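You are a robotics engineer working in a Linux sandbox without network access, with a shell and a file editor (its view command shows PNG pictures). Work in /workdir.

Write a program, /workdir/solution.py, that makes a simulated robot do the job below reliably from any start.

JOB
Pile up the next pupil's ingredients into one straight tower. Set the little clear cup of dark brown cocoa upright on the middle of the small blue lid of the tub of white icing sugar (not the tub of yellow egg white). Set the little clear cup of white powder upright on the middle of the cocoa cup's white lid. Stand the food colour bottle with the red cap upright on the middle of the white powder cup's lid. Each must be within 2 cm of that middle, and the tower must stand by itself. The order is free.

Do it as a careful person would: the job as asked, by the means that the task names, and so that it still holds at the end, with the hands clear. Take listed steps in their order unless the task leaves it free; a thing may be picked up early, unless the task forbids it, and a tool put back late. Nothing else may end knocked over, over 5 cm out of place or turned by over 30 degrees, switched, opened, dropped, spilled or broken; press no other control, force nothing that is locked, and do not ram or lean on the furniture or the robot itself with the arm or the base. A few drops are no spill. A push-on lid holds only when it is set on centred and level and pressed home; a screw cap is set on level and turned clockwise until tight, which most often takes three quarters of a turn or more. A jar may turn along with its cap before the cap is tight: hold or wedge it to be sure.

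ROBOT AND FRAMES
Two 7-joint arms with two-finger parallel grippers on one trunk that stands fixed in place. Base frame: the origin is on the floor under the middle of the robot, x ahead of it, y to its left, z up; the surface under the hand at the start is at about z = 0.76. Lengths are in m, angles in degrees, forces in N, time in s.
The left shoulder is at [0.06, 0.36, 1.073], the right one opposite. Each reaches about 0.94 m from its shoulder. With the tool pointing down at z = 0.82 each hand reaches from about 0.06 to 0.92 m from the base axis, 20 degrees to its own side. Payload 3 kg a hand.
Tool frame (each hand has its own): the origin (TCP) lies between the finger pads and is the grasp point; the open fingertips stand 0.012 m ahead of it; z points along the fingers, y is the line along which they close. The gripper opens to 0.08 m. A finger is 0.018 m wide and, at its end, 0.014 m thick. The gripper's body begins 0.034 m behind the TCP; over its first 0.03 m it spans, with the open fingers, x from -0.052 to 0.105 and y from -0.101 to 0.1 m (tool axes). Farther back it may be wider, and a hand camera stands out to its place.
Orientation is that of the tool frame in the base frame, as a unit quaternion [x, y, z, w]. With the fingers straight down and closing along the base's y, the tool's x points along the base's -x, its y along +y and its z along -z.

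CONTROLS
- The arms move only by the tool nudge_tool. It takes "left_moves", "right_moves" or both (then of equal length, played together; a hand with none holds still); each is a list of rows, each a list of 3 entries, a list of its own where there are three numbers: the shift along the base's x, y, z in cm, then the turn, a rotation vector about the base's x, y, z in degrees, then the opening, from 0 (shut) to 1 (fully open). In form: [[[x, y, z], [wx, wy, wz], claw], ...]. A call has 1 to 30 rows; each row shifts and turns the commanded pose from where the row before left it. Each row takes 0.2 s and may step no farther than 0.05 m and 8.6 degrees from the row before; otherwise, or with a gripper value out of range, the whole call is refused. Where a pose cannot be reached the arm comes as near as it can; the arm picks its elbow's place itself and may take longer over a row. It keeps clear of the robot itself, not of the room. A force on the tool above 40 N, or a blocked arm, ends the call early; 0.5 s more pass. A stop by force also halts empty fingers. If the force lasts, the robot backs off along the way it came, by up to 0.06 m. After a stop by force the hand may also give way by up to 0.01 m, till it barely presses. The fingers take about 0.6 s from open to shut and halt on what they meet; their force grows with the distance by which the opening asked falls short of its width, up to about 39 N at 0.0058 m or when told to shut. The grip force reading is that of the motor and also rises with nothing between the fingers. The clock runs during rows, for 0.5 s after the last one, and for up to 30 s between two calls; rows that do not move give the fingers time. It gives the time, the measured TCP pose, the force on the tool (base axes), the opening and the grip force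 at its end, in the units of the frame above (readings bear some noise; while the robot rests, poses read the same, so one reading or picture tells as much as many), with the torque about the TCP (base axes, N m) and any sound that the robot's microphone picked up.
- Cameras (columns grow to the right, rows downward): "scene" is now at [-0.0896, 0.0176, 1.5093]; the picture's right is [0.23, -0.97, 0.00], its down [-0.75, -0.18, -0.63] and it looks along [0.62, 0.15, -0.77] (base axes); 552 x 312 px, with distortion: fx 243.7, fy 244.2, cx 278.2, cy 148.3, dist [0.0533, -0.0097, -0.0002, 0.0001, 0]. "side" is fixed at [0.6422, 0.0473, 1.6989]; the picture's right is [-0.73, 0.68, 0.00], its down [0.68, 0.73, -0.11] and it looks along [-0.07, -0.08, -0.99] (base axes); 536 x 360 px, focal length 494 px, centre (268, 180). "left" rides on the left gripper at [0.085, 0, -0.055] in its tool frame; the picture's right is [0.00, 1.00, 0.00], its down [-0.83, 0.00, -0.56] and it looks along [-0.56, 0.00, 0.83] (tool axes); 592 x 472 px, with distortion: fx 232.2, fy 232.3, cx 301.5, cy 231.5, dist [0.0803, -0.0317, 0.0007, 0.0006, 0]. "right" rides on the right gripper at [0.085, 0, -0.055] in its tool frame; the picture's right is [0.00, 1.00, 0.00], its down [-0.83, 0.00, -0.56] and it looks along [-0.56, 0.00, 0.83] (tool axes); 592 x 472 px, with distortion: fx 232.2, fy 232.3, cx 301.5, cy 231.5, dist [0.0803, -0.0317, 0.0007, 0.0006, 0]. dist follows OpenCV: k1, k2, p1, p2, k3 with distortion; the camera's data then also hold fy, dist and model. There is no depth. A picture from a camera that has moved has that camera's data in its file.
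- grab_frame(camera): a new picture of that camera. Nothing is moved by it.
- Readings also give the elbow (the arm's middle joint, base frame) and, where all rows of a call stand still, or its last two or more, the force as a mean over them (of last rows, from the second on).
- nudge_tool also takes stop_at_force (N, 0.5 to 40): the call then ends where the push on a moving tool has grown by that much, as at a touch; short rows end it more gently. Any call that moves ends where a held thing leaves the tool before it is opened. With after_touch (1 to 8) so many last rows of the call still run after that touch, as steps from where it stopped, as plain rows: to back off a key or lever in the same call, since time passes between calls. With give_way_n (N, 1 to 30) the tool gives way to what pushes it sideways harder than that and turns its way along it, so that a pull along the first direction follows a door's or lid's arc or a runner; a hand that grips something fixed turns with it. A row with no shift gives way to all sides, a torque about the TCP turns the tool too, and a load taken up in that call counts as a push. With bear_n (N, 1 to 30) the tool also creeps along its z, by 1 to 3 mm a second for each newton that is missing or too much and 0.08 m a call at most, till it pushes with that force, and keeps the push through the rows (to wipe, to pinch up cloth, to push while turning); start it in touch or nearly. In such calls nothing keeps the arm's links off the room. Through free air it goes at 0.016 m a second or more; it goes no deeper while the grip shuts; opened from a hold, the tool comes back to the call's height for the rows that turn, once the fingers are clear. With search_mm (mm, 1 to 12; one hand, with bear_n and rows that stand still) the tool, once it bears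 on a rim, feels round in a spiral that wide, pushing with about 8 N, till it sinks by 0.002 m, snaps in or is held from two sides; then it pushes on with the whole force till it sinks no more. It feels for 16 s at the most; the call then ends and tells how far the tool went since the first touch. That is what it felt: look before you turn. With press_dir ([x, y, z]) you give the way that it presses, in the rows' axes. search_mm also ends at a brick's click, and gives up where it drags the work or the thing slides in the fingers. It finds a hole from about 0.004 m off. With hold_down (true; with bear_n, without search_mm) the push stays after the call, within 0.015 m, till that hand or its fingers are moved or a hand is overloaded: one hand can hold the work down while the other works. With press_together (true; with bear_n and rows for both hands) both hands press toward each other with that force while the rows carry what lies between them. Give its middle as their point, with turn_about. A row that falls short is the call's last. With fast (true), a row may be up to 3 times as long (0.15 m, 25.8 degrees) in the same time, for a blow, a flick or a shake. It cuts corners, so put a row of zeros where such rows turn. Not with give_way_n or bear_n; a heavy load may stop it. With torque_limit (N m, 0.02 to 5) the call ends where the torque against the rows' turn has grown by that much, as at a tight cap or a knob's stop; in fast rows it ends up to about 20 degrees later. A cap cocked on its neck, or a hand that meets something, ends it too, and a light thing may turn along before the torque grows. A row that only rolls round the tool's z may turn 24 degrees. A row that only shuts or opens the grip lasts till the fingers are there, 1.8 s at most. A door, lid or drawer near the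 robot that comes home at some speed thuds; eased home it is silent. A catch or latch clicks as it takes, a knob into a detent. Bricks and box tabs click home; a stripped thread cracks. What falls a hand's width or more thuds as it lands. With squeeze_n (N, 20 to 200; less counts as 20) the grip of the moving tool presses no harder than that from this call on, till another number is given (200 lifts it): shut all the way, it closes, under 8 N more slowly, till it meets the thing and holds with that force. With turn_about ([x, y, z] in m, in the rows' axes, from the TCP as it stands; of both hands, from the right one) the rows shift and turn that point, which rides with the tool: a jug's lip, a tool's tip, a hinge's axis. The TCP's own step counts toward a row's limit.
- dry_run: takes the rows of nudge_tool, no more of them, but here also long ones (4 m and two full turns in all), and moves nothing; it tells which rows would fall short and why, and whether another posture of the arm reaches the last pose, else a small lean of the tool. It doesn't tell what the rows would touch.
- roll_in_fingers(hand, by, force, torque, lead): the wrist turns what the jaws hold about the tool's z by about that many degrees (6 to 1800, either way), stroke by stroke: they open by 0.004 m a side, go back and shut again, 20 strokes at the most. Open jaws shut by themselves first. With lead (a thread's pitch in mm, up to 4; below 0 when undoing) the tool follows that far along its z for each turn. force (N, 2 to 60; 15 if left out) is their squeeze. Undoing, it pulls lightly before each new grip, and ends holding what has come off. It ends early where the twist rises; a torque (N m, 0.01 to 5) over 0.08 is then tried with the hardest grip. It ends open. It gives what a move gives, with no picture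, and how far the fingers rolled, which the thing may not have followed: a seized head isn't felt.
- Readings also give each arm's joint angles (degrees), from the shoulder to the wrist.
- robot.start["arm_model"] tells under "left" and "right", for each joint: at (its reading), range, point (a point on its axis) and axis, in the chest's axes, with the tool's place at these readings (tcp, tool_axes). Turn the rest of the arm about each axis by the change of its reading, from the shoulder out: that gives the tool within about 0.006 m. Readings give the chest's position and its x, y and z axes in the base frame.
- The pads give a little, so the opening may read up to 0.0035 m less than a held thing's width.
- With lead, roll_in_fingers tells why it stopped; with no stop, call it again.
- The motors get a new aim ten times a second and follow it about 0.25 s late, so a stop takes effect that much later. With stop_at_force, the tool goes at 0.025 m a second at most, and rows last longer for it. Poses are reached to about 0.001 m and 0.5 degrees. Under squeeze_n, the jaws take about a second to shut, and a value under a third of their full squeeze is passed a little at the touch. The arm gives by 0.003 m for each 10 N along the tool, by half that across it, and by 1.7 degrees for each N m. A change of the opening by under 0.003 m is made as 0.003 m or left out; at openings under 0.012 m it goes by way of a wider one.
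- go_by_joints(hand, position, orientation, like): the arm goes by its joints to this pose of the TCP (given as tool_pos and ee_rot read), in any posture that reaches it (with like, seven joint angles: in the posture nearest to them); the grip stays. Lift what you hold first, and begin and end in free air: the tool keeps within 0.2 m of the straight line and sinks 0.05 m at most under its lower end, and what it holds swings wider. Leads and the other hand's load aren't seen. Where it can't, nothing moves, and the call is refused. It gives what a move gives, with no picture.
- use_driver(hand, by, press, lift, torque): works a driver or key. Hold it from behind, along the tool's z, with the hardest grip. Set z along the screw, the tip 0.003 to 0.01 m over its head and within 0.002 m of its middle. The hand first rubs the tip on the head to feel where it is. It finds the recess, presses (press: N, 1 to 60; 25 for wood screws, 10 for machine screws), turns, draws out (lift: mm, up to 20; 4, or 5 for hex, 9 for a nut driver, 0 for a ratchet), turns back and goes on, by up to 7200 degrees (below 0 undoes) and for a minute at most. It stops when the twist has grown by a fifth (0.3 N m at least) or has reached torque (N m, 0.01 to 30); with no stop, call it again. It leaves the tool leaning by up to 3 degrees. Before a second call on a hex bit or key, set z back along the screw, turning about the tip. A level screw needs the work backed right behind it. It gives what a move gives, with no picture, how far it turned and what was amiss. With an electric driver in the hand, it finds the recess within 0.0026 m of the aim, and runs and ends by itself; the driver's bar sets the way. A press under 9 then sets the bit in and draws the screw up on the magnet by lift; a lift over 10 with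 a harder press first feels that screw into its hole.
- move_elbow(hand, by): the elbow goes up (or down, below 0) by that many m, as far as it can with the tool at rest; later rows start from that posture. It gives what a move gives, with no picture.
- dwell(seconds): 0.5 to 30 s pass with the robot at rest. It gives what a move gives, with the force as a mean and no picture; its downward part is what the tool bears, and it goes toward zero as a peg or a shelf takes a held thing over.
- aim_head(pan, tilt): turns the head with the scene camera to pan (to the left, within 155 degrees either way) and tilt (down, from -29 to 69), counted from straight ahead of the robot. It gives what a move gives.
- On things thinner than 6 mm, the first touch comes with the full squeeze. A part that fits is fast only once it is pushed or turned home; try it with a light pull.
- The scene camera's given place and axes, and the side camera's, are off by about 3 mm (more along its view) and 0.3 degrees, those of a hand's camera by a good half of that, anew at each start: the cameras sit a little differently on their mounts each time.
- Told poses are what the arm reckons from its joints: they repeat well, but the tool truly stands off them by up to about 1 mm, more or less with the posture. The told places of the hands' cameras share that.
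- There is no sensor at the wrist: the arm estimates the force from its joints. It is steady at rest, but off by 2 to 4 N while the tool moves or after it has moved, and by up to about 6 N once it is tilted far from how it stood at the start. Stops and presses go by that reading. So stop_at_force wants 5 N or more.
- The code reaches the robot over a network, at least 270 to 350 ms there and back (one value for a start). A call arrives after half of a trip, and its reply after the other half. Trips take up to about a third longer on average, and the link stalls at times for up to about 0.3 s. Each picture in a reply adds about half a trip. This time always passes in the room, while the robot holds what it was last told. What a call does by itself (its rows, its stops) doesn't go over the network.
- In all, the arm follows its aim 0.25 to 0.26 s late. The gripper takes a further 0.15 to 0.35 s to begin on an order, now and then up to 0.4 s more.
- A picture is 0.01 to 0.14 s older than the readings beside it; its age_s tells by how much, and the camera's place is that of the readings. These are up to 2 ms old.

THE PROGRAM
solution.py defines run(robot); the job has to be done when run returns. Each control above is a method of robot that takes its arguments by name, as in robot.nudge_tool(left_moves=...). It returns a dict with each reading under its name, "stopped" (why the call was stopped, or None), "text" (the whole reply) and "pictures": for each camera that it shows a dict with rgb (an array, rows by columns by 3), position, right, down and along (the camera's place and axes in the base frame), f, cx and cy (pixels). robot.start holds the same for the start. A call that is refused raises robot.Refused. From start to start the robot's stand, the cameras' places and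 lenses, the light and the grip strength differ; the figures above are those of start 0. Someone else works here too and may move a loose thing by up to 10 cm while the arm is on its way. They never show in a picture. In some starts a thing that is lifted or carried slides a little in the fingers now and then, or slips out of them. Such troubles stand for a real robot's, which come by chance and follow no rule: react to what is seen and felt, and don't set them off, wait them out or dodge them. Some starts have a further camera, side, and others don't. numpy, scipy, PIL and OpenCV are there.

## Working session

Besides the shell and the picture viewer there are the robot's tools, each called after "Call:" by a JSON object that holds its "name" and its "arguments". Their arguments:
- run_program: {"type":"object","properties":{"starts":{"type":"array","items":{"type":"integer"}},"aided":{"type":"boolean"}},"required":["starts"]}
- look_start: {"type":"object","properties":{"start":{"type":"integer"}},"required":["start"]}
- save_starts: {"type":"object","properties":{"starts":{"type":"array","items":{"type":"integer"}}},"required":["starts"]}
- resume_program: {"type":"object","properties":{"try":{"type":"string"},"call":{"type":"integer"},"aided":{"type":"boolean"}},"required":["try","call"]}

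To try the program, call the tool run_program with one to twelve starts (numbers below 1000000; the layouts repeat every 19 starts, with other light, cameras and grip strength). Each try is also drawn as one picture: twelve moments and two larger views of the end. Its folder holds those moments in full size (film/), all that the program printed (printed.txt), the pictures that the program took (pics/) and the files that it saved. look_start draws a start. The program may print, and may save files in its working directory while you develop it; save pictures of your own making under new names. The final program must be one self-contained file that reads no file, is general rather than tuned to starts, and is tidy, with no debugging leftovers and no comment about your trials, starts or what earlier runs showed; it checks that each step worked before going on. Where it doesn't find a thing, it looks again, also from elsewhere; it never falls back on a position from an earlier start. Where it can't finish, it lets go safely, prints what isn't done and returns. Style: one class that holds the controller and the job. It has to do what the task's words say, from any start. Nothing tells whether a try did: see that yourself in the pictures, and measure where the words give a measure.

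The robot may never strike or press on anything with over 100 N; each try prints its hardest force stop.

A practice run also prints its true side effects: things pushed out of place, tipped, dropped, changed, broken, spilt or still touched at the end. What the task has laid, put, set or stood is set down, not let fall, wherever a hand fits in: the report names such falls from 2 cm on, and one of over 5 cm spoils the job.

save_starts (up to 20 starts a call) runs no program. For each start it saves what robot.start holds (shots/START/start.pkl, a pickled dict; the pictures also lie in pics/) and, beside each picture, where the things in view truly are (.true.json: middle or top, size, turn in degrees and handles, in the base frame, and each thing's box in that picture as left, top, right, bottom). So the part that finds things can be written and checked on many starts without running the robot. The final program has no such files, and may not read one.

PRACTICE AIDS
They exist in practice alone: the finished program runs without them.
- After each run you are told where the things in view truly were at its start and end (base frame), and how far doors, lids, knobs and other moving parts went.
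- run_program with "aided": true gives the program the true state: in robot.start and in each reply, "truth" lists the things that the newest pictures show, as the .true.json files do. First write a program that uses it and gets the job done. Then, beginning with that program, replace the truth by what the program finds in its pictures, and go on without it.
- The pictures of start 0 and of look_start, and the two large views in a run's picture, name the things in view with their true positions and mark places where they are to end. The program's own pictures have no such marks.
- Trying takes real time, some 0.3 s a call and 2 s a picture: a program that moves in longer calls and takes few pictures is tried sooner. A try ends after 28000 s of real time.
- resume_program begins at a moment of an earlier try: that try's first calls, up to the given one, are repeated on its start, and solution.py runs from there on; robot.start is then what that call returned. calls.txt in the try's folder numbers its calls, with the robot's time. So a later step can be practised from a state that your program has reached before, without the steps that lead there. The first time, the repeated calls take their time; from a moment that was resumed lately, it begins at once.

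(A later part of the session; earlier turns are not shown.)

Call:
{"name": "run_program", "arguments": {"starts": [310,311,312,313,314,315,316,317,318,319,320,321], "aided": false}}

```text
start 310: the program ran to its end; ended at 157 s after 97 calls; force stops 0; side effects: none; picture: runs/028_start310/film.png
truly, at the start (base frame, m): cocoa portion cup middle [0.8, 0.1, 0.774], turned -90.0 degrees; small blue lid middle [0.62, 0.05, 0.818], turned -90.0 degrees; cream of tartar portion cup middle [0.82, -0.05, 0.774], turned -90.0 degrees; white lid middle [0.8, 0.1, 0.789], turned -90.0 degrees; red food colour bottle middle [0.65, -0.12, 0.801], turned -90.0 degrees; white lid middle [0.82, -0.05, 0.789], turned -90.0 degrees; clamshell lid middle [0.734, 0.425, 1.026], turned to 180.0 degrees (shut 0.0, open 180.0); lid middle [0.65, -0.12, 0.838], turned -90.0 degrees; paper gift bag middle [0.74, 0.431, 0.894]; piping template sheet middle [0.757, 0.434, 0.897], its own corners [[0.722, 0.517, 0.76], [0.789, 0.35, 0.76], [0.781, 0.347, 1.036], [0.713, 0.514, 1.036]], 15% lying open; dial middle [0.72, -0.27, 0.808], turned to 0.0 degrees (shut 0.0, open 355.0); icing sugar tub middle [0.62, 0.05, 0.788], turned -90.0 degrees; kitchen timer middle [0.72, -0.27, 0.777], turned -100.0 degrees; lid middle [0.84, -0.305, 0.838], turned -82.0 degrees; paper gift bag middle [0.951, 0.391, 0.937]; green food colour bottle middle [0.84, -0.305, 0.801], turned -82.0 degrees
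truly, at the end (base frame, m): cocoa portion cup middle [0.621, 0.048, 0.833], turned -69.0 degrees; small blue lid middle [0.62, 0.05, 0.818], turned -90.0 degrees; cream of tartar portion cup middle [0.621, 0.049, 0.864], turned -76.0 degrees; white lid middle [0.621, 0.048, 0.847], turned -69.0 degrees; red food colour bottle middle [0.62, 0.049, 0.921], turned -105.0 degrees; white lid middle [0.621, 0.049, 0.878], turned -76.0 degrees; clamshell lid middle [0.734, 0.425, 1.026], turned to 180.0 degrees (shut 0.0, open 180.0); paper gift bag middle [0.74, 0.431, 0.894]; piping template sheet middle [0.757, 0.434, 0.897], its own corners [[0.722, 0.517, 0.76], [0.789, 0.35, 0.76], [0.781, 0.347, 1.036], [0.713, 0.514, 1.036]], 15% lying open; sponge middle [0.67, -0.49, 0.776]; lid middle [0.619, 0.049, 0.958], turned -105.0 degrees; dial middle [0.72, -0.27, 0.808], turned to 0.0 degrees (shut 0.0, open 355.0)
truly, parts that move: clamshell lid turns from 0 (shut) to 180 (open) degrees: 180 at the start, 180 to 180 on the way, 180 at the end; dial turns from 0 (shut) to 355 (open) degrees: 0 at the start, 0 to 0 on the way, 0 at the end; white mixer whisk turns from 0 (shut) to 360 (open) degrees: 0 at the start, 0 to 0 on the way, 0 at the end; white mixer planetary hub turns from 0 (shut) to 360 (open) degrees: -0 at the start, -0 to -0 on the way, -0 at the end
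The tower stands.

start 311: the program ran to its end; ended at 163 s after 99 calls; force stops 0; side effects: none; picture: runs/028_start311/film.png
truly, at the start (base frame, m): cocoa portion cup middle [0.75, 0.1, 0.774], turned -90.0 degrees; small blue lid middle [0.57, 0.05, 0.818], turned -90.0 degrees; cream of tartar portion cup middle [0.77, -0.05, 0.774], turned -90.0 degrees; white lid middle [0.75, 0.1, 0.789], turned -90.0 degrees; red food colour bottle middle [0.6, -0.12, 0.801], turned -90.0 degrees; white lid middle [0.77, -0.05, 0.789], turned -90.0 degrees; dial middle [0.67, -0.27, 0.808], turned to 0.0 degrees (shut 0.0, open 355.0); clamshell lid middle [0.684, 0.425, 1.026], turned to 180.0 degrees (shut 0.0, open 180.0); lid middle [0.6, -0.12, 0.838], turned -90.0 degrees; lid middle [0.79, -0.305, 0.838], turned -82.0 degrees; kitchen timer middle [0.67, -0.27, 0.777], turned -100.0 degrees; paper gift bag middle [0.69, 0.431, 0.894]; lid middle [0.85, -0.25, 0.838], turned -74.0 degrees; piping template sheet middle [0.707, 0.434, 0.897], its own corners [[0.672, 0.517, 0.76], [0.739, 0.35, 0.76], [0.731, 0.347, 1.036], [0.663, 0.514, 1.036]], 15% lying open; green food colour bottle middle [0.79, -0.305, 0.801], turned -82.0 degrees; lid middle [0.85, -0.305, 0.838], turned -66.0 degrees
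truly, at the end (base frame, m): cocoa portion cup middle [0.571, 0.049, 0.833], turned -115.0 degrees; small blue lid middle [0.57, 0.05, 0.818], turned -90.0 degrees; cream of tartar portion cup middle [0.572, 0.049, 0.864], turned -61.0 degrees; white lid middle [0.571, 0.049, 0.847], turned -115.0 degrees; red food colour bottle middle [0.571, 0.047, 0.921], turned -95.0 degrees; white lid middle [0.572, 0.049, 0.878], turned -61.0 degrees; clamshell lid middle [0.684, 0.425, 1.026], turned to 180.0 degrees (shut 0.0, open 180.0); paper gift bag middle [0.69, 0.431, 0.894]; piping template sheet middle [0.707, 0.434, 0.897], its own corners [[0.672, 0.517, 0.76], [0.739, 0.35, 0.76], [0.731, 0.347, 1.036], [0.663, 0.514, 1.036]], 15% lying open; sponge middle [0.62, -0.49, 0.776]; lid middle [0.571, 0.047, 0.958], turned -95.0 degrees; dial middle [0.67, -0.27, 0.808], turned to 0.0 degrees (shut 0.0, open 355.0); kitchen timer middle [0.67, -0.27, 0.777], turned -100.0 degrees; kitchen scale tare button middle [0.684, -0.485, 0.779], slid to -0.0 (shut 0.0, open 0.002)
truly, parts that move: dial turns from 0 (shut) to 355 (open) degrees: 0 at the start, 0 to 0 on the way, 0 at the end; clamshell lid turns from 0 (shut) to 180 (open) degrees: 180 at the start, 180 to 180 on the way, 180 at the end; kitchen scale tare button slides from 0 (shut) to 2 (open) mm: -0 at the start, -0 to -0 on the way, -0 at the end; white mixer whisk turns from 0 (shut) to 360 (open) degrees: 0 at the start, 0 to 0 on the way, 0 at the end; white mixer planetary hub turns from 0 (shut) to 360 (open) degrees: -0 at the start, -0 to -0 on the way, -0 at the end
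The tower stands.

start 312: the program ran to its end; ended at 153 s after 97 calls; force stops 0; side effects: none; picture: runs/028_start312/film.png
truly, at the start (base frame, m): cocoa portion cup middle [0.75, 0.05, 0.774], turned -90.0 degrees; small blue lid middle [0.57, 0.0, 0.818], turned -90.0 degrees; cream of tartar portion cup middle [0.77, -0.1, 0.774], turned -90.0 degrees; white lid middle [0.75, 0.05, 0.789], turned -90.0 degrees; red food colour bottle middle [0.6, -0.17, 0.801], turned -90.0 degrees; white lid middle [0.77, -0.1, 0.789], turned -90.0 degrees; lid middle [0.6, -0.17, 0.838], turned -90.0 degrees; clamshell lid middle [0.684, 0.375, 1.026], turned to 180.0 degrees (shut 0.0, open 180.0); dial middle [0.67, -0.32, 0.808], turned to 0.0 degrees (shut 0.0, open 355.0); kitchen timer middle [0.67, -0.32, 0.777], turned -100.0 degrees; paper gift bag middle [0.69, 0.381, 0.894]; piping template sheet middle [0.707, 0.384, 0.897], its own corners [[0.672, 0.467, 0.76], [0.739, 0.3, 0.76], [0.731, 0.297, 1.036], [0.663, 0.464, 1.036]], 15% lying open; lid middle [0.79, -0.355, 0.838], turned -82.0 degrees; icing sugar tub middle [0.57, 0.0, 0.788], turned -90.0 degrees; green food colour bottle middle [0.79, -0.355, 0.801], turned -82.0 degrees; lid middle [0.85, -0.3, 0.838], turned -74.0 degrees
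truly, at the end (base frame, m): cocoa portion cup middle [0.573, 0.001, 0.833], turned -71.0 degrees; small blue lid middle [0.57, 0.0, 0.818], turned -90.0 degrees; cream of tartar portion cup middle [0.573, 0.0, 0.864], turned -60.0 degrees; white lid middle [0.573, 0.001, 0.847], turned -71.0 degrees; red food colour bottle middle [0.573, -0.003, 0.921], turned -101.0 degrees; white lid middle [0.573, 0.0, 0.878], turned -60.0 degrees; clamshell lid middle [0.684, 0.375, 1.026], turned to 180.0 degrees (shut 0.0, open 180.0); paper gift bag middle [0.69, 0.381, 0.894]; piping template sheet middle [0.707, 0.384, 0.897], its own corners [[0.672, 0.467, 0.76], [0.739, 0.3, 0.76], [0.731, 0.297, 1.036], [0.663, 0.464, 1.036]], 15% lying open; dial middle [0.67, -0.32, 0.808], turned to 0.0 degrees (shut 0.0, open 355.0); sponge middle [0.62, -0.54, 0.776]; kitchen timer middle [0.67, -0.32, 0.777], turned -100.0 degrees; kitchen scale tare button middle [0.684, -0.535, 0.779], slid to -0.0 (shut 0.0, open 0.002); lid middle [0.573, -0.003, 0.958], turned -101.0 degrees
truly, parts that move: clamshell lid turns from 0 (shut) to 180 (open) degrees: 180 at the start, 180 to 180 on the way, 180 at the end; dial turns from 0 (shut) to 355 (open) degrees: 0 at the start, 0 to 0 on the way, 0 at the end; kitchen scale tare button slides from 0 (shut) to 2 (open) mm: -0 at the start, -0 to -0 on the way, -0 at the end; white mixer whisk turns from 0 (shut) to 360 (open) degrees: 0 at the start, 0 to 0 on the way, 0 at the end; white mixer planetary hub turns from 0 (shut) to 360 (open) degrees: -0 at the start, -0 to -0 on the way, -0 at the end
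The tower stands.

start 313: the program ran to its end; ended at 164 s after 97 calls; force stops 0; side effects: none; picture: runs/028_start313/film.png
truly, at the start (base frame, m): cocoa portion cup middle [0.7, 0.1, 0.774], turned -90.0 degrees; small blue lid middle [0.52, 0.05, 0.818], turned -90.0 degrees; cream of tartar portion cup middle [0.72, -0.05, 0.774], turned -90.0 degrees; white lid middle [0.7, 0.1, 0.789], turned -90.0 degrees; red food colour bottle middle [0.55, -0.12, 0.801], turned -90.0 degrees; white lid middle [0.72, -0.05, 0.789], turned -90.0 degrees; clamshell lid middle [0.634, 0.425, 1.026], turned to 180.0 degrees (shut 0.0, open 180.0); paper gift bag middle [0.64, 0.431, 0.894]; piping template sheet middle [0.657, 0.434, 0.897], its own corners [[0.622, 0.517, 0.76], [0.689, 0.35, 0.76], [0.681, 0.347, 1.036], [0.613, 0.514, 1.036]], 15% lying open; dial middle [0.62, -0.27, 0.808], turned to 0.0 degrees (shut 0.0, open 355.0); lid middle [0.55, -0.12, 0.838], turned -90.0 degrees; lid middle [0.74, -0.305, 0.838], turned -82.0 degrees; kitchen timer middle [0.62, -0.27, 0.777], turned -100.0 degrees; paper gift bag middle [0.851, 0.391, 0.937]; lid middle [0.8, -0.25, 0.838], turned -74.0 degrees; green food colour bottle middle [0.74, -0.305, 0.801], turned -82.0 degrees
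truly, at the end (base frame, m): cocoa portion cup middle [0.521, 0.05, 0.833], turned -101.0 degrees; small blue lid middle [0.52, 0.05, 0.818], turned -90.0 degrees; cream of tartar portion cup middle [0.522, 0.051, 0.864], turned -59.0 degrees; white lid middle [0.521, 0.05, 0.847], turned -101.0 degrees; red food colour bottle middle [0.523, 0.048, 0.921], turned -93.0 degrees; white lid middle [0.522, 0.051, 0.878], turned -59.0 degrees; clamshell lid middle [0.634, 0.425, 1.026], turned to 180.0 degrees (shut 0.0, open 180.0); paper gift bag middle [0.64, 0.431, 0.894]; piping template sheet middle [0.657, 0.434, 0.897], its own corners [[0.622, 0.517, 0.76], [0.689, 0.35, 0.76], [0.681, 0.347, 1.036], [0.613, 0.514, 1.036]], 15% lying open; sponge middle [0.57, -0.49, 0.776]; dial middle [0.62, -0.27, 0.808], turned to 0.0 degrees (shut 0.0, open 355.0); lid middle [0.523, 0.048, 0.958], turned -93.0 degrees; kitchen timer middle [0.62, -0.27, 0.777], turned -100.0 degrees; kitchen scale tare button middle [0.634, -0.485, 0.779], slid to -0.0 (shut 0.0, open 0.002); lid middle [0.74, -0.305, 0.838], turned -82.0 degrees
truly, parts that move: clamshell lid turns from 0 (shut) to 180 (open) degrees: 180 at the start, 180 to 180 on the way, 180 at the end; dial turns from 0 (shut) to 355 (open) degrees: 0 at the start, 0 to 0 on the way, 0 at the end; kitchen scale tare button slides from 0 (shut) to 2 (open) mm: -0 at the start, -0 to -0 on the way, -0 at the end; white mixer whisk turns from 0 (shut) to 360 (open) degrees: 0 at the start, 0 to 0 on the way, 0 at the end; white mixer planetary hub turns from 0 (shut) to 360 (open) degrees: -0 at the start, -0 to -0 on the way, -0 at the end
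The tower stands.

start 314: the program ran to its end; ended at 163 s after 99 calls; force stops 0; side effects: none; picture: runs/028_start314/film.png
truly, at the start (base frame, m): cocoa portion cup middle [0.8, 0.1, 0.774], turned -90.0 degrees; small blue lid middle [0.62, 0.05, 0.818], turned -90.0 degrees; cream of tartar portion cup middle [0.82, -0.05, 0.774], turned -90.0 degrees; white lid middle [0.8, 0.1, 0.789], turned -90.0 degrees; red food colour bottle middle [0.65, -0.12, 0.801], turned -90.0 degrees; white lid middle [0.82, -0.05, 0.789], turned -90.0 degrees; lid middle [0.65, -0.12, 0.838], turned -90.0 degrees; dial middle [0.72, -0.27, 0.808], turned to 0.0 degrees (shut 0.0, open 355.0); clamshell lid middle [0.734, 0.425, 1.026], turned to 180.0 degrees (shut 0.0, open 180.0); kitchen timer middle [0.72, -0.27, 0.777], turned -100.0 degrees; paper gift bag middle [0.74, 0.431, 0.894]; piping template sheet middle [0.757, 0.434, 0.897], its own corners [[0.722, 0.517, 0.76], [0.789, 0.35, 0.76], [0.781, 0.347, 1.036], [0.713, 0.514, 1.036]], 15% lying open; lid middle [0.84, -0.305, 0.838], turned -82.0 degrees; clear clamshell box middle [0.736, 0.426, 0.846], turned 112.0 degrees; icing sugar tub middle [0.62, 0.05, 0.788], turned -90.0 degrees; green food colour bottle middle [0.84, -0.305, 0.801], turned -82.0 degrees
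truly, at the end (base frame, m): cocoa portion cup middle [0.621, 0.051, 0.833], turned -39.0 degrees; small blue lid middle [0.62, 0.05, 0.818], turned -90.0 degrees; cream of tartar portion cup middle [0.622, 0.048, 0.864], turned -75.0 degrees; white lid middle [0.621, 0.051, 0.847], turned -39.0 degrees; red food colour bottle middle [0.62, 0.046, 0.921], turned -94.0 degrees; white lid middle [0.622, 0.048, 0.878], turned -75.0 degrees; clamshell lid middle [0.734, 0.425, 1.026], turned to 180.0 degrees (shut 0.0, open 180.0); paper gift bag middle [0.74, 0.431, 0.894]; piping template sheet middle [0.757, 0.434, 0.897], its own corners [[0.722, 0.517, 0.76], [0.789, 0.35, 0.76], [0.781, 0.347, 1.036], [0.713, 0.514, 1.036]], 15% lying open; clear clamshell box middle [0.736, 0.426, 0.846], turned 112.0 degrees; sponge middle [0.67, -0.49, 0.776]; lid middle [0.62, 0.046, 0.958], turned -94.0 degrees; dial middle [0.72, -0.27, 0.808], turned to 0.0 degrees (shut 0.0, open 355.0)
truly, parts that move: dial turns from 0 (shut) to 355 (open) degrees: 0 at the start, 0 to 0 on the way, 0 at the end; clamshell lid turns from 0 (shut) to 180 (open) degrees: 180 at the start, 180 to 180 on the way, 180 at the end; clamshell lid turns from 0 (shut) to 180 (open) degrees: 180 at the start, 180 to 180 on the way, 180 at the end; clamshell lid turns from 0 (shut) to 180 (open) degrees: 180 at the start, 180 to 180 on the way, 180 at the end; white mixer whisk turns from 0 (shut) to 360 (open) degrees: 0 at the start, 0 to 0 on the way, 0 at the end; white mixer planetary hub turns from 0 (shut) to 360 (open) degrees: -0 at the start, -0 to -0 on the way, -0 at the end
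The tower stands.

start 315: the program ran to its end; ended at 159 s after 97 calls; force stops 0; side effects: none; picture: runs/028_start315/film.png
truly, at the start (base frame, m): cocoa portion cup middle [0.75, 0.1, 0.774], turned -90.0 degrees; small blue lid middle [0.57, 0.05, 0.818], turned -90.0 degrees; cream of tartar portion cup middle [0.77, -0.05, 0.774], turned -90.0 degrees; white lid middle [0.75, 0.1, 0.789], turned -90.0 degrees; red food colour bottle middle [0.6, -0.12, 0.801], turned -90.0 degrees; white lid middle [0.77, -0.05, 0.789], turned -90.0 degrees; lid middle [0.6, -0.12, 0.838], turned -90.0 degrees; dial middle [0.67, -0.27, 0.808], turned to 0.0 degrees (shut 0.0, open 355.0); kitchen timer middle [0.67, -0.27, 0.777], turned -100.0 degrees; lid middle [0.79, -0.305, 0.838], turned -82.0 degrees; lid middle [0.85, -0.25, 0.838], turned -74.0 degrees; clamshell lid middle [0.683, 0.425, 1.026], turned to 180.0 degrees (shut 0.0, open 180.0); green food colour bottle middle [0.79, -0.305, 0.801], turned -82.0 degrees; lid middle [0.85, -0.305, 0.838], turned -66.0 degrees; icing sugar tub middle [0.57, 0.05, 0.788], turned -90.0 degrees; blue food colour bottle middle [0.85, -0.25, 0.801], turned -74.0 degrees
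truly, at the end (base frame, m): cocoa portion cup middle [0.57, 0.049, 0.833], turned -115.0 degrees; small blue lid middle [0.57, 0.05, 0.818], turned -90.0 degrees; cream of tartar portion cup middle [0.57, 0.05, 0.864], turned -61.0 degrees; white lid middle [0.57, 0.049, 0.847], turned -115.0 degrees; red food colour bottle middle [0.569, 0.05, 0.921], turned -94.0 degrees; white lid middle [0.57, 0.05, 0.878], turned -61.0 degrees; clamshell lid middle [0.683, 0.425, 1.026], turned to 180.0 degrees (shut 0.0, open 180.0); paper gift bag middle [0.69, 0.431, 0.894]; piping template sheet middle [0.707, 0.434, 0.897], its own corners [[0.672, 0.517, 0.76], [0.739, 0.35, 0.76], [0.731, 0.347, 1.036], [0.663, 0.514, 1.036]], 15% lying open; sponge middle [0.62, -0.49, 0.776]; lid middle [0.569, 0.05, 0.958], turned -94.0 degrees; dial middle [0.67, -0.27, 0.808], turned to 0.0 degrees (shut 0.0, open 355.0); kitchen timer middle [0.67, -0.27, 0.777], turned -100.0 degrees; kitchen scale tare button middle [0.684, -0.485, 0.779], slid to -0.0 (shut 0.0, open 0.002)
truly, parts that move: dial turns from 0 (shut) to 355 (open) degrees: 0 at the start, 0 to 0 on the way, 0 at the end; clamshell lid turns from 0 (shut) to 180 (open) degrees: 180 at the start, 180 to 180 on the way, 180 at the end; kitchen scale tare button slides from 0 (shut) to 2 (open) mm: -0 at the start, -0 to -0 on the way, -0 at the end; white mixer whisk turns from 0 (shut) to 360 (open) degrees: 0 at the start, 0 to 0 on the way, 0 at the end; white mixer planetary hub turns from 0 (shut) to 360 (open) degrees: -0 at the start, -0 to -0 on the way, -0 at the end
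The tower stands.

start 316: the program ran to its end; ended at 162 s after 97 calls; force stops 0; side effects: none; picture: runs/028_start316/film.png
truly, at the start (base frame, m): cocoa portion cup middle [0.75, 0.05, 0.774], turned -90.0 degrees; small blue lid middle [0.57, 0.0, 0.818], turned -90.0 degrees; cream of tartar portion cup middle [0.77, -0.1, 0.774], turned -90.0 degrees; white lid middle [0.75, 0.05, 0.789], turned -90.0 degrees; red food colour bottle middle [0.6, -0.17, 0.801], turned -90.0 degrees; white lid middle [0.77, -0.1, 0.789], turned -90.0 degrees; lid middle [0.6, -0.17, 0.838], turned -90.0 degrees; dial middle [0.67, -0.32, 0.808], turned to 0.0 degrees (shut 0.0, open 355.0); clamshell lid middle [0.684, 0.375, 1.026], turned to 180.0 degrees (shut 0.0, open 180.0); kitchen timer middle [0.67, -0.32, 0.777], turned -100.0 degrees; paper gift bag middle [0.69, 0.381, 0.894]; lid middle [0.79, -0.355, 0.838], turned -82.0 degrees; piping template sheet middle [0.707, 0.384, 0.897], its own corners [[0.672, 0.467, 0.76], [0.739, 0.3, 0.76], [0.731, 0.297, 1.036], [0.663, 0.464, 1.036]], 15% lying open; icing sugar tub middle [0.57, 0.0, 0.788], turned -90.0 degrees; green food colour bottle middle [0.79, -0.355, 0.801], turned -82.0 degrees; lid middle [0.85, -0.3, 0.838], turned -74.0 degrees
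truly, at the end (base frame, m): cocoa portion cup middle [0.573, 0.0, 0.833], turned -146.0 degrees; small blue lid middle [0.57, 0.0, 0.818], turned -90.0 degrees; cream of tartar portion cup middle [0.57, 0.0, 0.864], turned -74.0 degrees; white lid middle [0.573, 0.0, 0.847], turned -146.0 degrees; red food colour bottle middle [0.568, 0.0, 0.921], turned -100.0 degrees; white lid middle [0.57, 0.0, 0.878], turned -74.0 degrees; clamshell lid middle [0.684, 0.375, 1.026], turned to 180.0 degrees (shut 0.0, open 180.0); paper gift bag middle [0.69, 0.381, 0.894]; piping template sheet middle [0.707, 0.384, 0.897], its own corners [[0.672, 0.467, 0.76], [0.739, 0.3, 0.76], [0.731, 0.297, 1.036], [0.663, 0.464, 1.036]], 15% lying open; dial middle [0.67, -0.32, 0.808], turned to 0.0 degrees (shut 0.0, open 355.0); sponge middle [0.62, -0.54, 0.776]; kitchen timer middle [0.67, -0.32, 0.777], turned -100.0 degrees; kitchen scale tare button middle [0.684, -0.535, 0.779], slid to -0.0 (shut 0.0, open 0.002); lid middle [0.568, 0.0, 0.958], turned -100.0 degrees
truly, parts that move: dial turns from 0 (shut) to 355 (open) degrees: 0 at the start, 0 to 0 on the way, 0 at the end; clamshell lid turns from 0 (shut) to 180 (open) degrees: 180 at the start, 180 to 180 on the way, 180 at the end; kitchen scale tare button slides from 0 (shut) to 2 (open) mm: -0 at the start, -0 to -0 on the way, -0 at the end; white mixer whisk turns from 0 (shut) to 360 (open) degrees: 0 at the start, 0 to 0 on the way, 0 at the end; white mixer planetary hub turns from 0 (shut) to 360 (open) degrees: -0 at the start, -0 to -0 on the way, -0 at the end
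The tower stands.

start 317: the program ran to its end; ended at 166 s after 99 calls; force stops 0; side effects: none; picture: runs/028_start317/film.png
truly, at the start (base frame, m): cocoa portion cup middle [0.7, 0.1, 0.774], turned -90.0 degrees; small blue lid middle [0.52, 0.05, 0.818], turned -90.0 degrees; cream of tartar portion cup middle [0.72, -0.05, 0.774], turned -90.0 degrees; white lid middle [0.7, 0.1, 0.789], turned -90.0 degrees; red food colour bottle middle [0.55, -0.12, 0.801], turned -90.0 degrees; white lid middle [0.72, -0.05, 0.789], turned -90.0 degrees; clamshell lid middle [0.634, 0.425, 1.026], turned to 180.0 degrees (shut 0.0, open 180.0); lid middle [0.55, -0.12, 0.838], turned -90.0 degrees; dial middle [0.62, -0.27, 0.808], turned to 0.0 degrees (shut 0.0, open 355.0); paper gift bag middle [0.64, 0.431, 0.894]; piping template sheet middle [0.657, 0.434, 0.897], its own corners [[0.622, 0.517, 0.76], [0.689, 0.35, 0.76], [0.681, 0.347, 1.036], [0.613, 0.514, 1.036]], 15% lying open; kitchen timer middle [0.62, -0.27, 0.777], turned -100.0 degrees; lid middle [0.74, -0.305, 0.838], turned -82.0 degrees; lid middle [0.8, -0.25, 0.838], turned -74.0 degrees; green food colour bottle middle [0.74, -0.305, 0.801], turned -82.0 degrees; lid middle [0.8, -0.305, 0.838], turned -66.0 degrees
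truly, at the end (base frame, m): cocoa portion cup middle [0.519, 0.048, 0.833], turned -86.0 degrees; small blue lid middle [0.52, 0.05, 0.818], turned -90.0 degrees; cream of tartar portion cup middle [0.522, 0.049, 0.864], turned -59.0 degrees; white lid middle [0.519, 0.048, 0.847], turned -86.0 degrees; red food colour bottle middle [0.52, 0.047, 0.921], turned -93.0 degrees; white lid middle [0.522, 0.049, 0.878], turned -59.0 degrees; clamshell lid middle [0.634, 0.425, 1.026], turned to 180.0 degrees (shut 0.0, open 180.0); paper gift bag middle [0.64, 0.431, 0.894]; piping template sheet middle [0.657, 0.434, 0.897], its own corners [[0.622, 0.517, 0.76], [0.689, 0.35, 0.76], [0.681, 0.347, 1.036], [0.613, 0.514, 1.036]], 15% lying open; sponge middle [0.57, -0.49, 0.776]; dial middle [0.62, -0.27, 0.808], turned to 0.0 degrees (shut 0.0, open 355.0); lid middle [0.52, 0.047, 0.958], turned -93.0 degrees; kitchen scale tare button middle [0.634, -0.485, 0.779], slid to -0.0 (shut 0.0, open 0.002); kitchen timer middle [0.62, -0.27, 0.777], turned -100.0 degrees; lid middle [0.74, -0.305, 0.838], turned -82.0 degrees
truly, parts that move: clamshell lid turns from 0 (shut) to 180 (open) degrees: 180 at the start, 180 to 180 on the way, 180 at the end; dial turns from 0 (shut) to 355 (open) degrees: 0 at the start, 0 to 0 on the way, 0 at the end; clamshell lid turns from 0 (shut) to 180 (open) degrees: 180 at the start, 180 to 180 on the way, 180 at the end; clamshell lid turns from 0 (shut) to 180 (open) degrees: 180 at the start, 180 to 180 on the way, 180 at the end; kitchen scale tare button slides from 0 (shut) to 2 (open) mm: -0 at the start, -0 to -0 on the way, -0 at the end; white mixer whisk turns from 0 (shut) to 360 (open) degrees: 0 at the start,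 0 to 0 on the way, 0 at the end; white mixer planetary hub turns from 0 (shut) to 360 (open) degrees: -0 at the start, -0 to -0 on the way, -0 at the end
The tower stands.

start 318: the program ran to its end; ended at 170 s after 97 calls; force stops 0; side effects: none; picture: runs/028_start318/film.png
truly, at the start (base frame, m): cocoa portion cup middle [0.8, 0.1, 0.774], turned -90.0 degrees; small blue lid middle [0.62, 0.05, 0.818], turned -90.0 degrees; cream of tartar portion cup middle [0.82, -0.05, 0.774], turned -90.0 degrees; white lid middle [0.8, 0.1, 0.789], turned -90.0 degrees; red food colour bottle middle [0.65, -0.12, 0.801], turned -90.0 degrees; white lid middle [0.82, -0.05, 0.789], turned -90.0 degrees; clamshell lid middle [0.734, 0.425, 1.026], turned to 180.0 degrees (shut 0.0, open 180.0); dial middle [0.72, -0.27, 0.808], turned to 0.0 degrees (shut 0.0, open 355.0); lid middle [0.65, -0.12, 0.838], turned -90.0 degrees; kitchen timer middle [0.72, -0.27, 0.777], turned -100.0 degrees; paper gift bag middle [0.74, 0.431, 0.894]; piping template sheet middle [0.757, 0.434, 0.897], its own corners [[0.722, 0.517, 0.76], [0.789, 0.35, 0.76], [0.781, 0.347, 1.036], [0.713, 0.514, 1.036]], 15% lying open; lid middle [0.84, -0.305, 0.838], turned -82.0 degrees; icing sugar tub middle [0.62, 0.05, 0.788], turned -90.0 degrees; clear clamshell box middle [0.736, 0.426, 0.846], turned 112.0 degrees; sponge middle [0.67, -0.49, 0.776]
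truly, at the end (base frame, m): cocoa portion cup middle [0.621, 0.052, 0.833], turned -39.0 degrees; small blue lid middle [0.62, 0.05, 0.818], turned -90.0 degrees; cream of tartar portion cup middle [0.623, 0.051, 0.864], turned -76.0 degrees; white lid middle [0.621, 0.052, 0.847], turned -39.0 degrees; red food colour bottle middle [0.625, 0.048, 0.921], turned -104.0 degrees; white lid middle [0.623, 0.051, 0.878], turned -76.0 degrees; clamshell lid middle [0.734, 0.425, 1.026], turned to 180.0 degrees (shut 0.0, open 180.0); paper gift bag middle [0.74, 0.431, 0.894]; piping template sheet middle [0.757, 0.434, 0.897], its own corners [[0.722, 0.517, 0.76], [0.789, 0.35, 0.76], [0.781, 0.347, 1.036], [0.713, 0.514, 1.036]], 15% lying open; clear clamshell box middle [0.736, 0.426, 0.846], turned 112.0 degrees; sponge middle [0.67, -0.49, 0.776]; lid middle [0.625, 0.048, 0.958], turned -104.0 degrees; dial middle [0.72, -0.27, 0.808], turned to 0.0 degrees (shut 0.0, open 355.0)
truly, parts that move: clamshell lid turns from 0 (shut) to 180 (open) degrees: 180 at the start, 180 to 180 on the way, 180 at the end; dial turns from 0 (shut) to 355 (open) degrees: 0 at the start, 0 to 0 on the way, 0 at the end; white mixer whisk turns from 0 (shut) to 360 (open) degrees: 0 at the start, 0 to 0 on the way, 0 at the end; white mixer planetary hub turns from 0 (shut) to 360 (open) degrees: -0 at the start, -0 to -0 on the way, -0 at the end
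The tower stands.

start 319: the program ran to its end; ended at 167 s after 97 calls; force stops 0; side effects: none; picture: runs/028_start319/film.png
truly, at the start (base frame, m): cocoa portion cup middle [0.75, 0.1, 0.774], turned -90.0 degrees; small blue lid middle [0.57, 0.05, 0.818], turned -90.0 degrees; cream of tartar portion cup middle [0.77, -0.05, 0.774], turned -90.0 degrees; white lid middle [0.75, 0.1, 0.789], turned -90.0 degrees; red food colour bottle middle [0.6, -0.12, 0.801], turned -90.0 degrees; white lid middle [0.77, -0.05, 0.789], turned -90.0 degrees; clamshell lid middle [0.683, 0.425, 1.026], turned to 180.0 degrees (shut 0.0, open 180.0); lid middle [0.6, -0.12, 0.838], turned -90.0 degrees; dial middle [0.67, -0.27, 0.808], turned to 0.0 degrees (shut 0.0, open 355.0); paper gift bag middle [0.69, 0.431, 0.894]; piping template sheet middle [0.707, 0.434, 0.897], its own corners [[0.672, 0.517, 0.76], [0.739, 0.35, 0.76], [0.731, 0.347, 1.036], [0.663, 0.514, 1.036]], 15% lying open; kitchen timer middle [0.67, -0.27, 0.777], turned -100.0 degrees; lid middle [0.79, -0.305, 0.838], turned -82.0 degrees; green food colour bottle middle [0.79, -0.305, 0.801], turned -82.0 degrees; icing sugar tub middle [0.57, 0.05, 0.788], turned -90.0 degrees; lid middle [0.85, -0.25, 0.838], turned -74.0 degrees
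truly, at the end (base frame, m): cocoa portion cup middle [0.57, 0.048, 0.833], turned -114.0 degrees; small blue lid middle [0.57, 0.05, 0.818], turned -90.0 degrees; cream of tartar portion cup middle [0.569, 0.048, 0.864], turned -60.0 degrees; white lid middle [0.57, 0.048, 0.847], turned -114.0 degrees; red food colour bottle middle [0.569, 0.047, 0.921], turned -94.0 degrees; white lid middle [0.569, 0.048, 0.878], turned -60.0 degrees; clamshell lid middle [0.683, 0.425, 1.026], turned to 180.0 degrees (shut 0.0, open 180.0); paper gift bag middle [0.69, 0.431, 0.894]; piping template sheet middle [0.707, 0.434, 0.897], its own corners [[0.672, 0.517, 0.76], [0.739, 0.35, 0.76], [0.731, 0.347, 1.036], [0.663, 0.514, 1.036]], 15% lying open; sponge middle [0.62, -0.49, 0.776]; lid middle [0.569, 0.047, 0.958], turned -94.0 degrees; dial middle [0.67, -0.27, 0.808], turned to 0.0 degrees (shut 0.0, open 355.0); kitchen timer middle [0.67, -0.27, 0.777], turned -100.0 degrees; kitchen scale tare button middle [0.684, -0.485, 0.779], slid to -0.0 (shut 0.0, open 0.002)
truly, parts that move: clamshell lid turns from 0 (shut) to 180 (open) degrees: 180 at the start, 180 to 180 on the way, 180 at the end; dial turns from 0 (shut) to 355 (open) degrees: 0 at the start, 0 to 0 on the way, 0 at the end; kitchen scale tare button slides from 0 (shut) to 2 (open) mm: -0 at the start, -0 to -0 on the way, -0 at the end; white mixer whisk turns from 0 (shut) to 360 (open) degrees: 0 at the start, 0 to 0 on the way, 0 at the end; white mixer planetary hub turns from 0 (shut) to 360 (open) degrees: -0 at the start, -0 to -0 on the way, -0 at the end
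The tower stands.

start 320: the program ran to its end; ended at 166 s after 99 calls; force stops 0; side effects: none; picture: runs/028_start320/film.png
truly, at the start (base frame, m): cocoa portion cup middle [0.75, 0.1, 0.774], turned -90.0 degrees; small blue lid middle [0.57, 0.05, 0.818], turned -90.0 degrees; cream of tartar portion cup middle [0.77, -0.05, 0.774], turned -90.0 degrees; white lid middle [0.75, 0.1, 0.789], turned -90.0 degrees; red food colour bottle middle [0.6, -0.12, 0.801], turned -90.0 degrees; white lid middle [0.77, -0.05, 0.789], turned -90.0 degrees; lid middle [0.6, -0.12, 0.838], turned -90.0 degrees; clamshell lid middle [0.684, 0.425, 1.026], turned to 180.0 degrees (shut 0.0, open 180.0); dial middle [0.67, -0.27, 0.808], turned to 0.0 degrees (shut 0.0, open 355.0); paper gift bag middle [0.69, 0.431, 0.894]; piping template sheet middle [0.707, 0.434, 0.897], its own corners [[0.672, 0.517, 0.76], [0.739, 0.35, 0.76], [0.731, 0.347, 1.036], [0.663, 0.514, 1.036]], 15% lying open; kitchen timer middle [0.67, -0.27, 0.777], turned -100.0 degrees; clear clamshell box middle [0.686, 0.426, 0.846], turned 112.0 degrees; icing sugar tub middle [0.57, 0.05, 0.788], turned -90.0 degrees; lid middle [0.79, -0.305, 0.838], turned -82.0 degrees; paper gift bag middle [0.901, 0.391, 0.937]
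truly, at the end (base frame, m): cocoa portion cup middle [0.571, 0.052, 0.833], turned -114.0 degrees; small blue lid middle [0.57, 0.05, 0.818], turned -90.0 degrees; cream of tartar portion cup middle [0.57, 0.05, 0.864], turned -75.0 degrees; white lid middle [0.571, 0.052, 0.847], turned -114.0 degrees; red food colour bottle middle [0.568, 0.049, 0.921], turned -94.0 degrees; white lid middle [0.57, 0.05, 0.878], turned -75.0 degrees; clamshell lid middle [0.684, 0.425, 1.026], turned to 180.0 degrees (shut 0.0, open 180.0); paper gift bag middle [0.69, 0.431, 0.894]; piping template sheet middle [0.707, 0.434, 0.897], its own corners [[0.672, 0.517, 0.76], [0.739, 0.35, 0.76], [0.731, 0.347, 1.036], [0.663, 0.514, 1.036]], 15% lying open; clear clamshell box middle [0.686, 0.426, 0.846], turned 112.0 degrees; sponge middle [0.62, -0.49, 0.776]; lid middle [0.568, 0.049, 0.958], turned -94.0 degrees; dial middle [0.67, -0.27, 0.808], turned to 0.0 degrees (shut 0.0, open 355.0); kitchen timer middle [0.67, -0.27, 0.777], turned -100.0 degrees; kitchen scale tare button middle [0.684, -0.485, 0.779], slid to -0.0 (shut 0.0, open 0.002)
truly, parts that move: clamshell lid turns from 0 (shut) to 180 (open) degrees: 180 at the start, 180 to 180 on the way, 180 at the end; dial turns from 0 (shut) to 355 (open) degrees: 0 at the start, 0 to 0 on the way, 0 at the end; kitchen scale tare button slides from 0 (shut) to 2 (open) mm: -0 at the start, -0 to -0 on the way, -0 at the end; white mixer whisk turns from 0 (shut) to 360 (open) degrees: 0 at the start, 0 to 0 on the way, 0 at the end
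The tower stands.

start 321: the program ran to its end; ended at 161 s after 97 calls; force stops 0; side effects: none; picture: runs/028_start321/film.png
truly, at the start (base frame, m): cocoa portion cup middle [0.75, 0.1, 0.774], turned -90.0 degrees; small blue lid middle [0.57, 0.05, 0.818], turned -90.0 degrees; cream of tartar portion cup middle [0.77, -0.05, 0.774], turned -90.0 degrees; white lid middle [0.75, 0.1, 0.789], turned -90.0 degrees; red food colour bottle middle [0.6, -0.12, 0.801], turned -90.0 degrees; white lid middle [0.77, -0.05, 0.789], turned -90.0 degrees; clamshell lid middle [0.684, 0.425, 1.026], turned to 180.0 degrees (shut 0.0, open 180.0); paper gift bag middle [0.69, 0.431, 0.894]; piping template sheet middle [0.707, 0.434, 0.897], its own corners [[0.672, 0.517, 0.76], [0.739, 0.35, 0.76], [0.731, 0.347, 1.036], [0.663, 0.514, 1.036]], 15% lying open; icing sugar tub middle [0.57, 0.05, 0.788], turned -90.0 degrees; clear clamshell box middle [0.686, 0.426, 0.846], turned 112.0 degrees; lid middle [0.6, -0.12, 0.838], turned -90.0 degrees; dial middle [0.67, -0.27, 0.808], turned to 0.0 degrees (shut 0.0, open 355.0); kitchen timer middle [0.67, -0.27, 0.777], turned -100.0 degrees; lid middle [0.79, -0.305, 0.838], turned -82.0 degrees; clamshell lid middle [0.894, 0.387, 1.063], turned to 180.0 degrees (shut 0.0, open 180.0)
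truly, at the end (base frame, m): cocoa portion cup middle [0.57, 0.048, 0.833], turned -115.0 degrees; small blue lid middle [0.57, 0.05, 0.818], turned -90.0 degrees; cream of tartar portion cup middle [0.571, 0.052, 0.864], turned -61.0 degrees; white lid middle [0.57, 0.048, 0.847], turned -115.0 degrees; red food colour bottle middle [0.569, 0.05, 0.921], turned -93.0 degrees; white lid middle [0.571, 0.052, 0.878], turned -61.0 degrees; clamshell lid middle [0.684, 0.425, 1.026], turned to 180.0 degrees (shut 0.0, open 180.0); paper gift bag middle [0.69, 0.431, 0.894]; piping template sheet middle [0.707, 0.434, 0.897], its own corners [[0.672, 0.517, 0.76], [0.739, 0.35, 0.76], [0.731, 0.347, 1.036], [0.663, 0.514, 1.036]], 15% lying open; clear clamshell box middle [0.686, 0.426, 0.846], turned 112.0 degrees; sponge middle [0.62, -0.49, 0.776]; lid middle [0.569, 0.05, 0.958], turned -93.0 degrees; dial middle [0.67, -0.27, 0.808], turned to 0.0 degrees (shut 0.0, open 355.0); kitchen timer middle [0.67, -0.27, 0.777], turned -100.0 degrees; kitchen scale tare button middle [0.684, -0.485, 0.779], slid to -0.0 (shut 0.0, open 0.002)
truly, parts that move: clamshell lid turns from 0 (shut) to 180 (open) degrees: 180 at the start, 180 to 180 on the way, 180 at the end; dial turns from 0 (shut) to 355 (open) degrees: 0 at the start, 0 to 0 on the way, 0 at the end; clamshell lid turns from 0 (shut) to 180 (open) degrees: 180 at the start, 180 to 180 on the way, 180 at the end; clamshell lid turns from 0 (shut) to 180 (open) degrees: 180 at the start, 180 to 180 on the way, 180 at the end; kitchen scale tare button slides from 0 (shut) to 2 (open) mm: -0 at the start, -0 to -0 on the way, -0 at the end; white mixer whisk turns from 0 (shut) to 360 (open) degrees: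 0 at the start, 0 to 0 on the way, 0 at the end
The tower stands.
```

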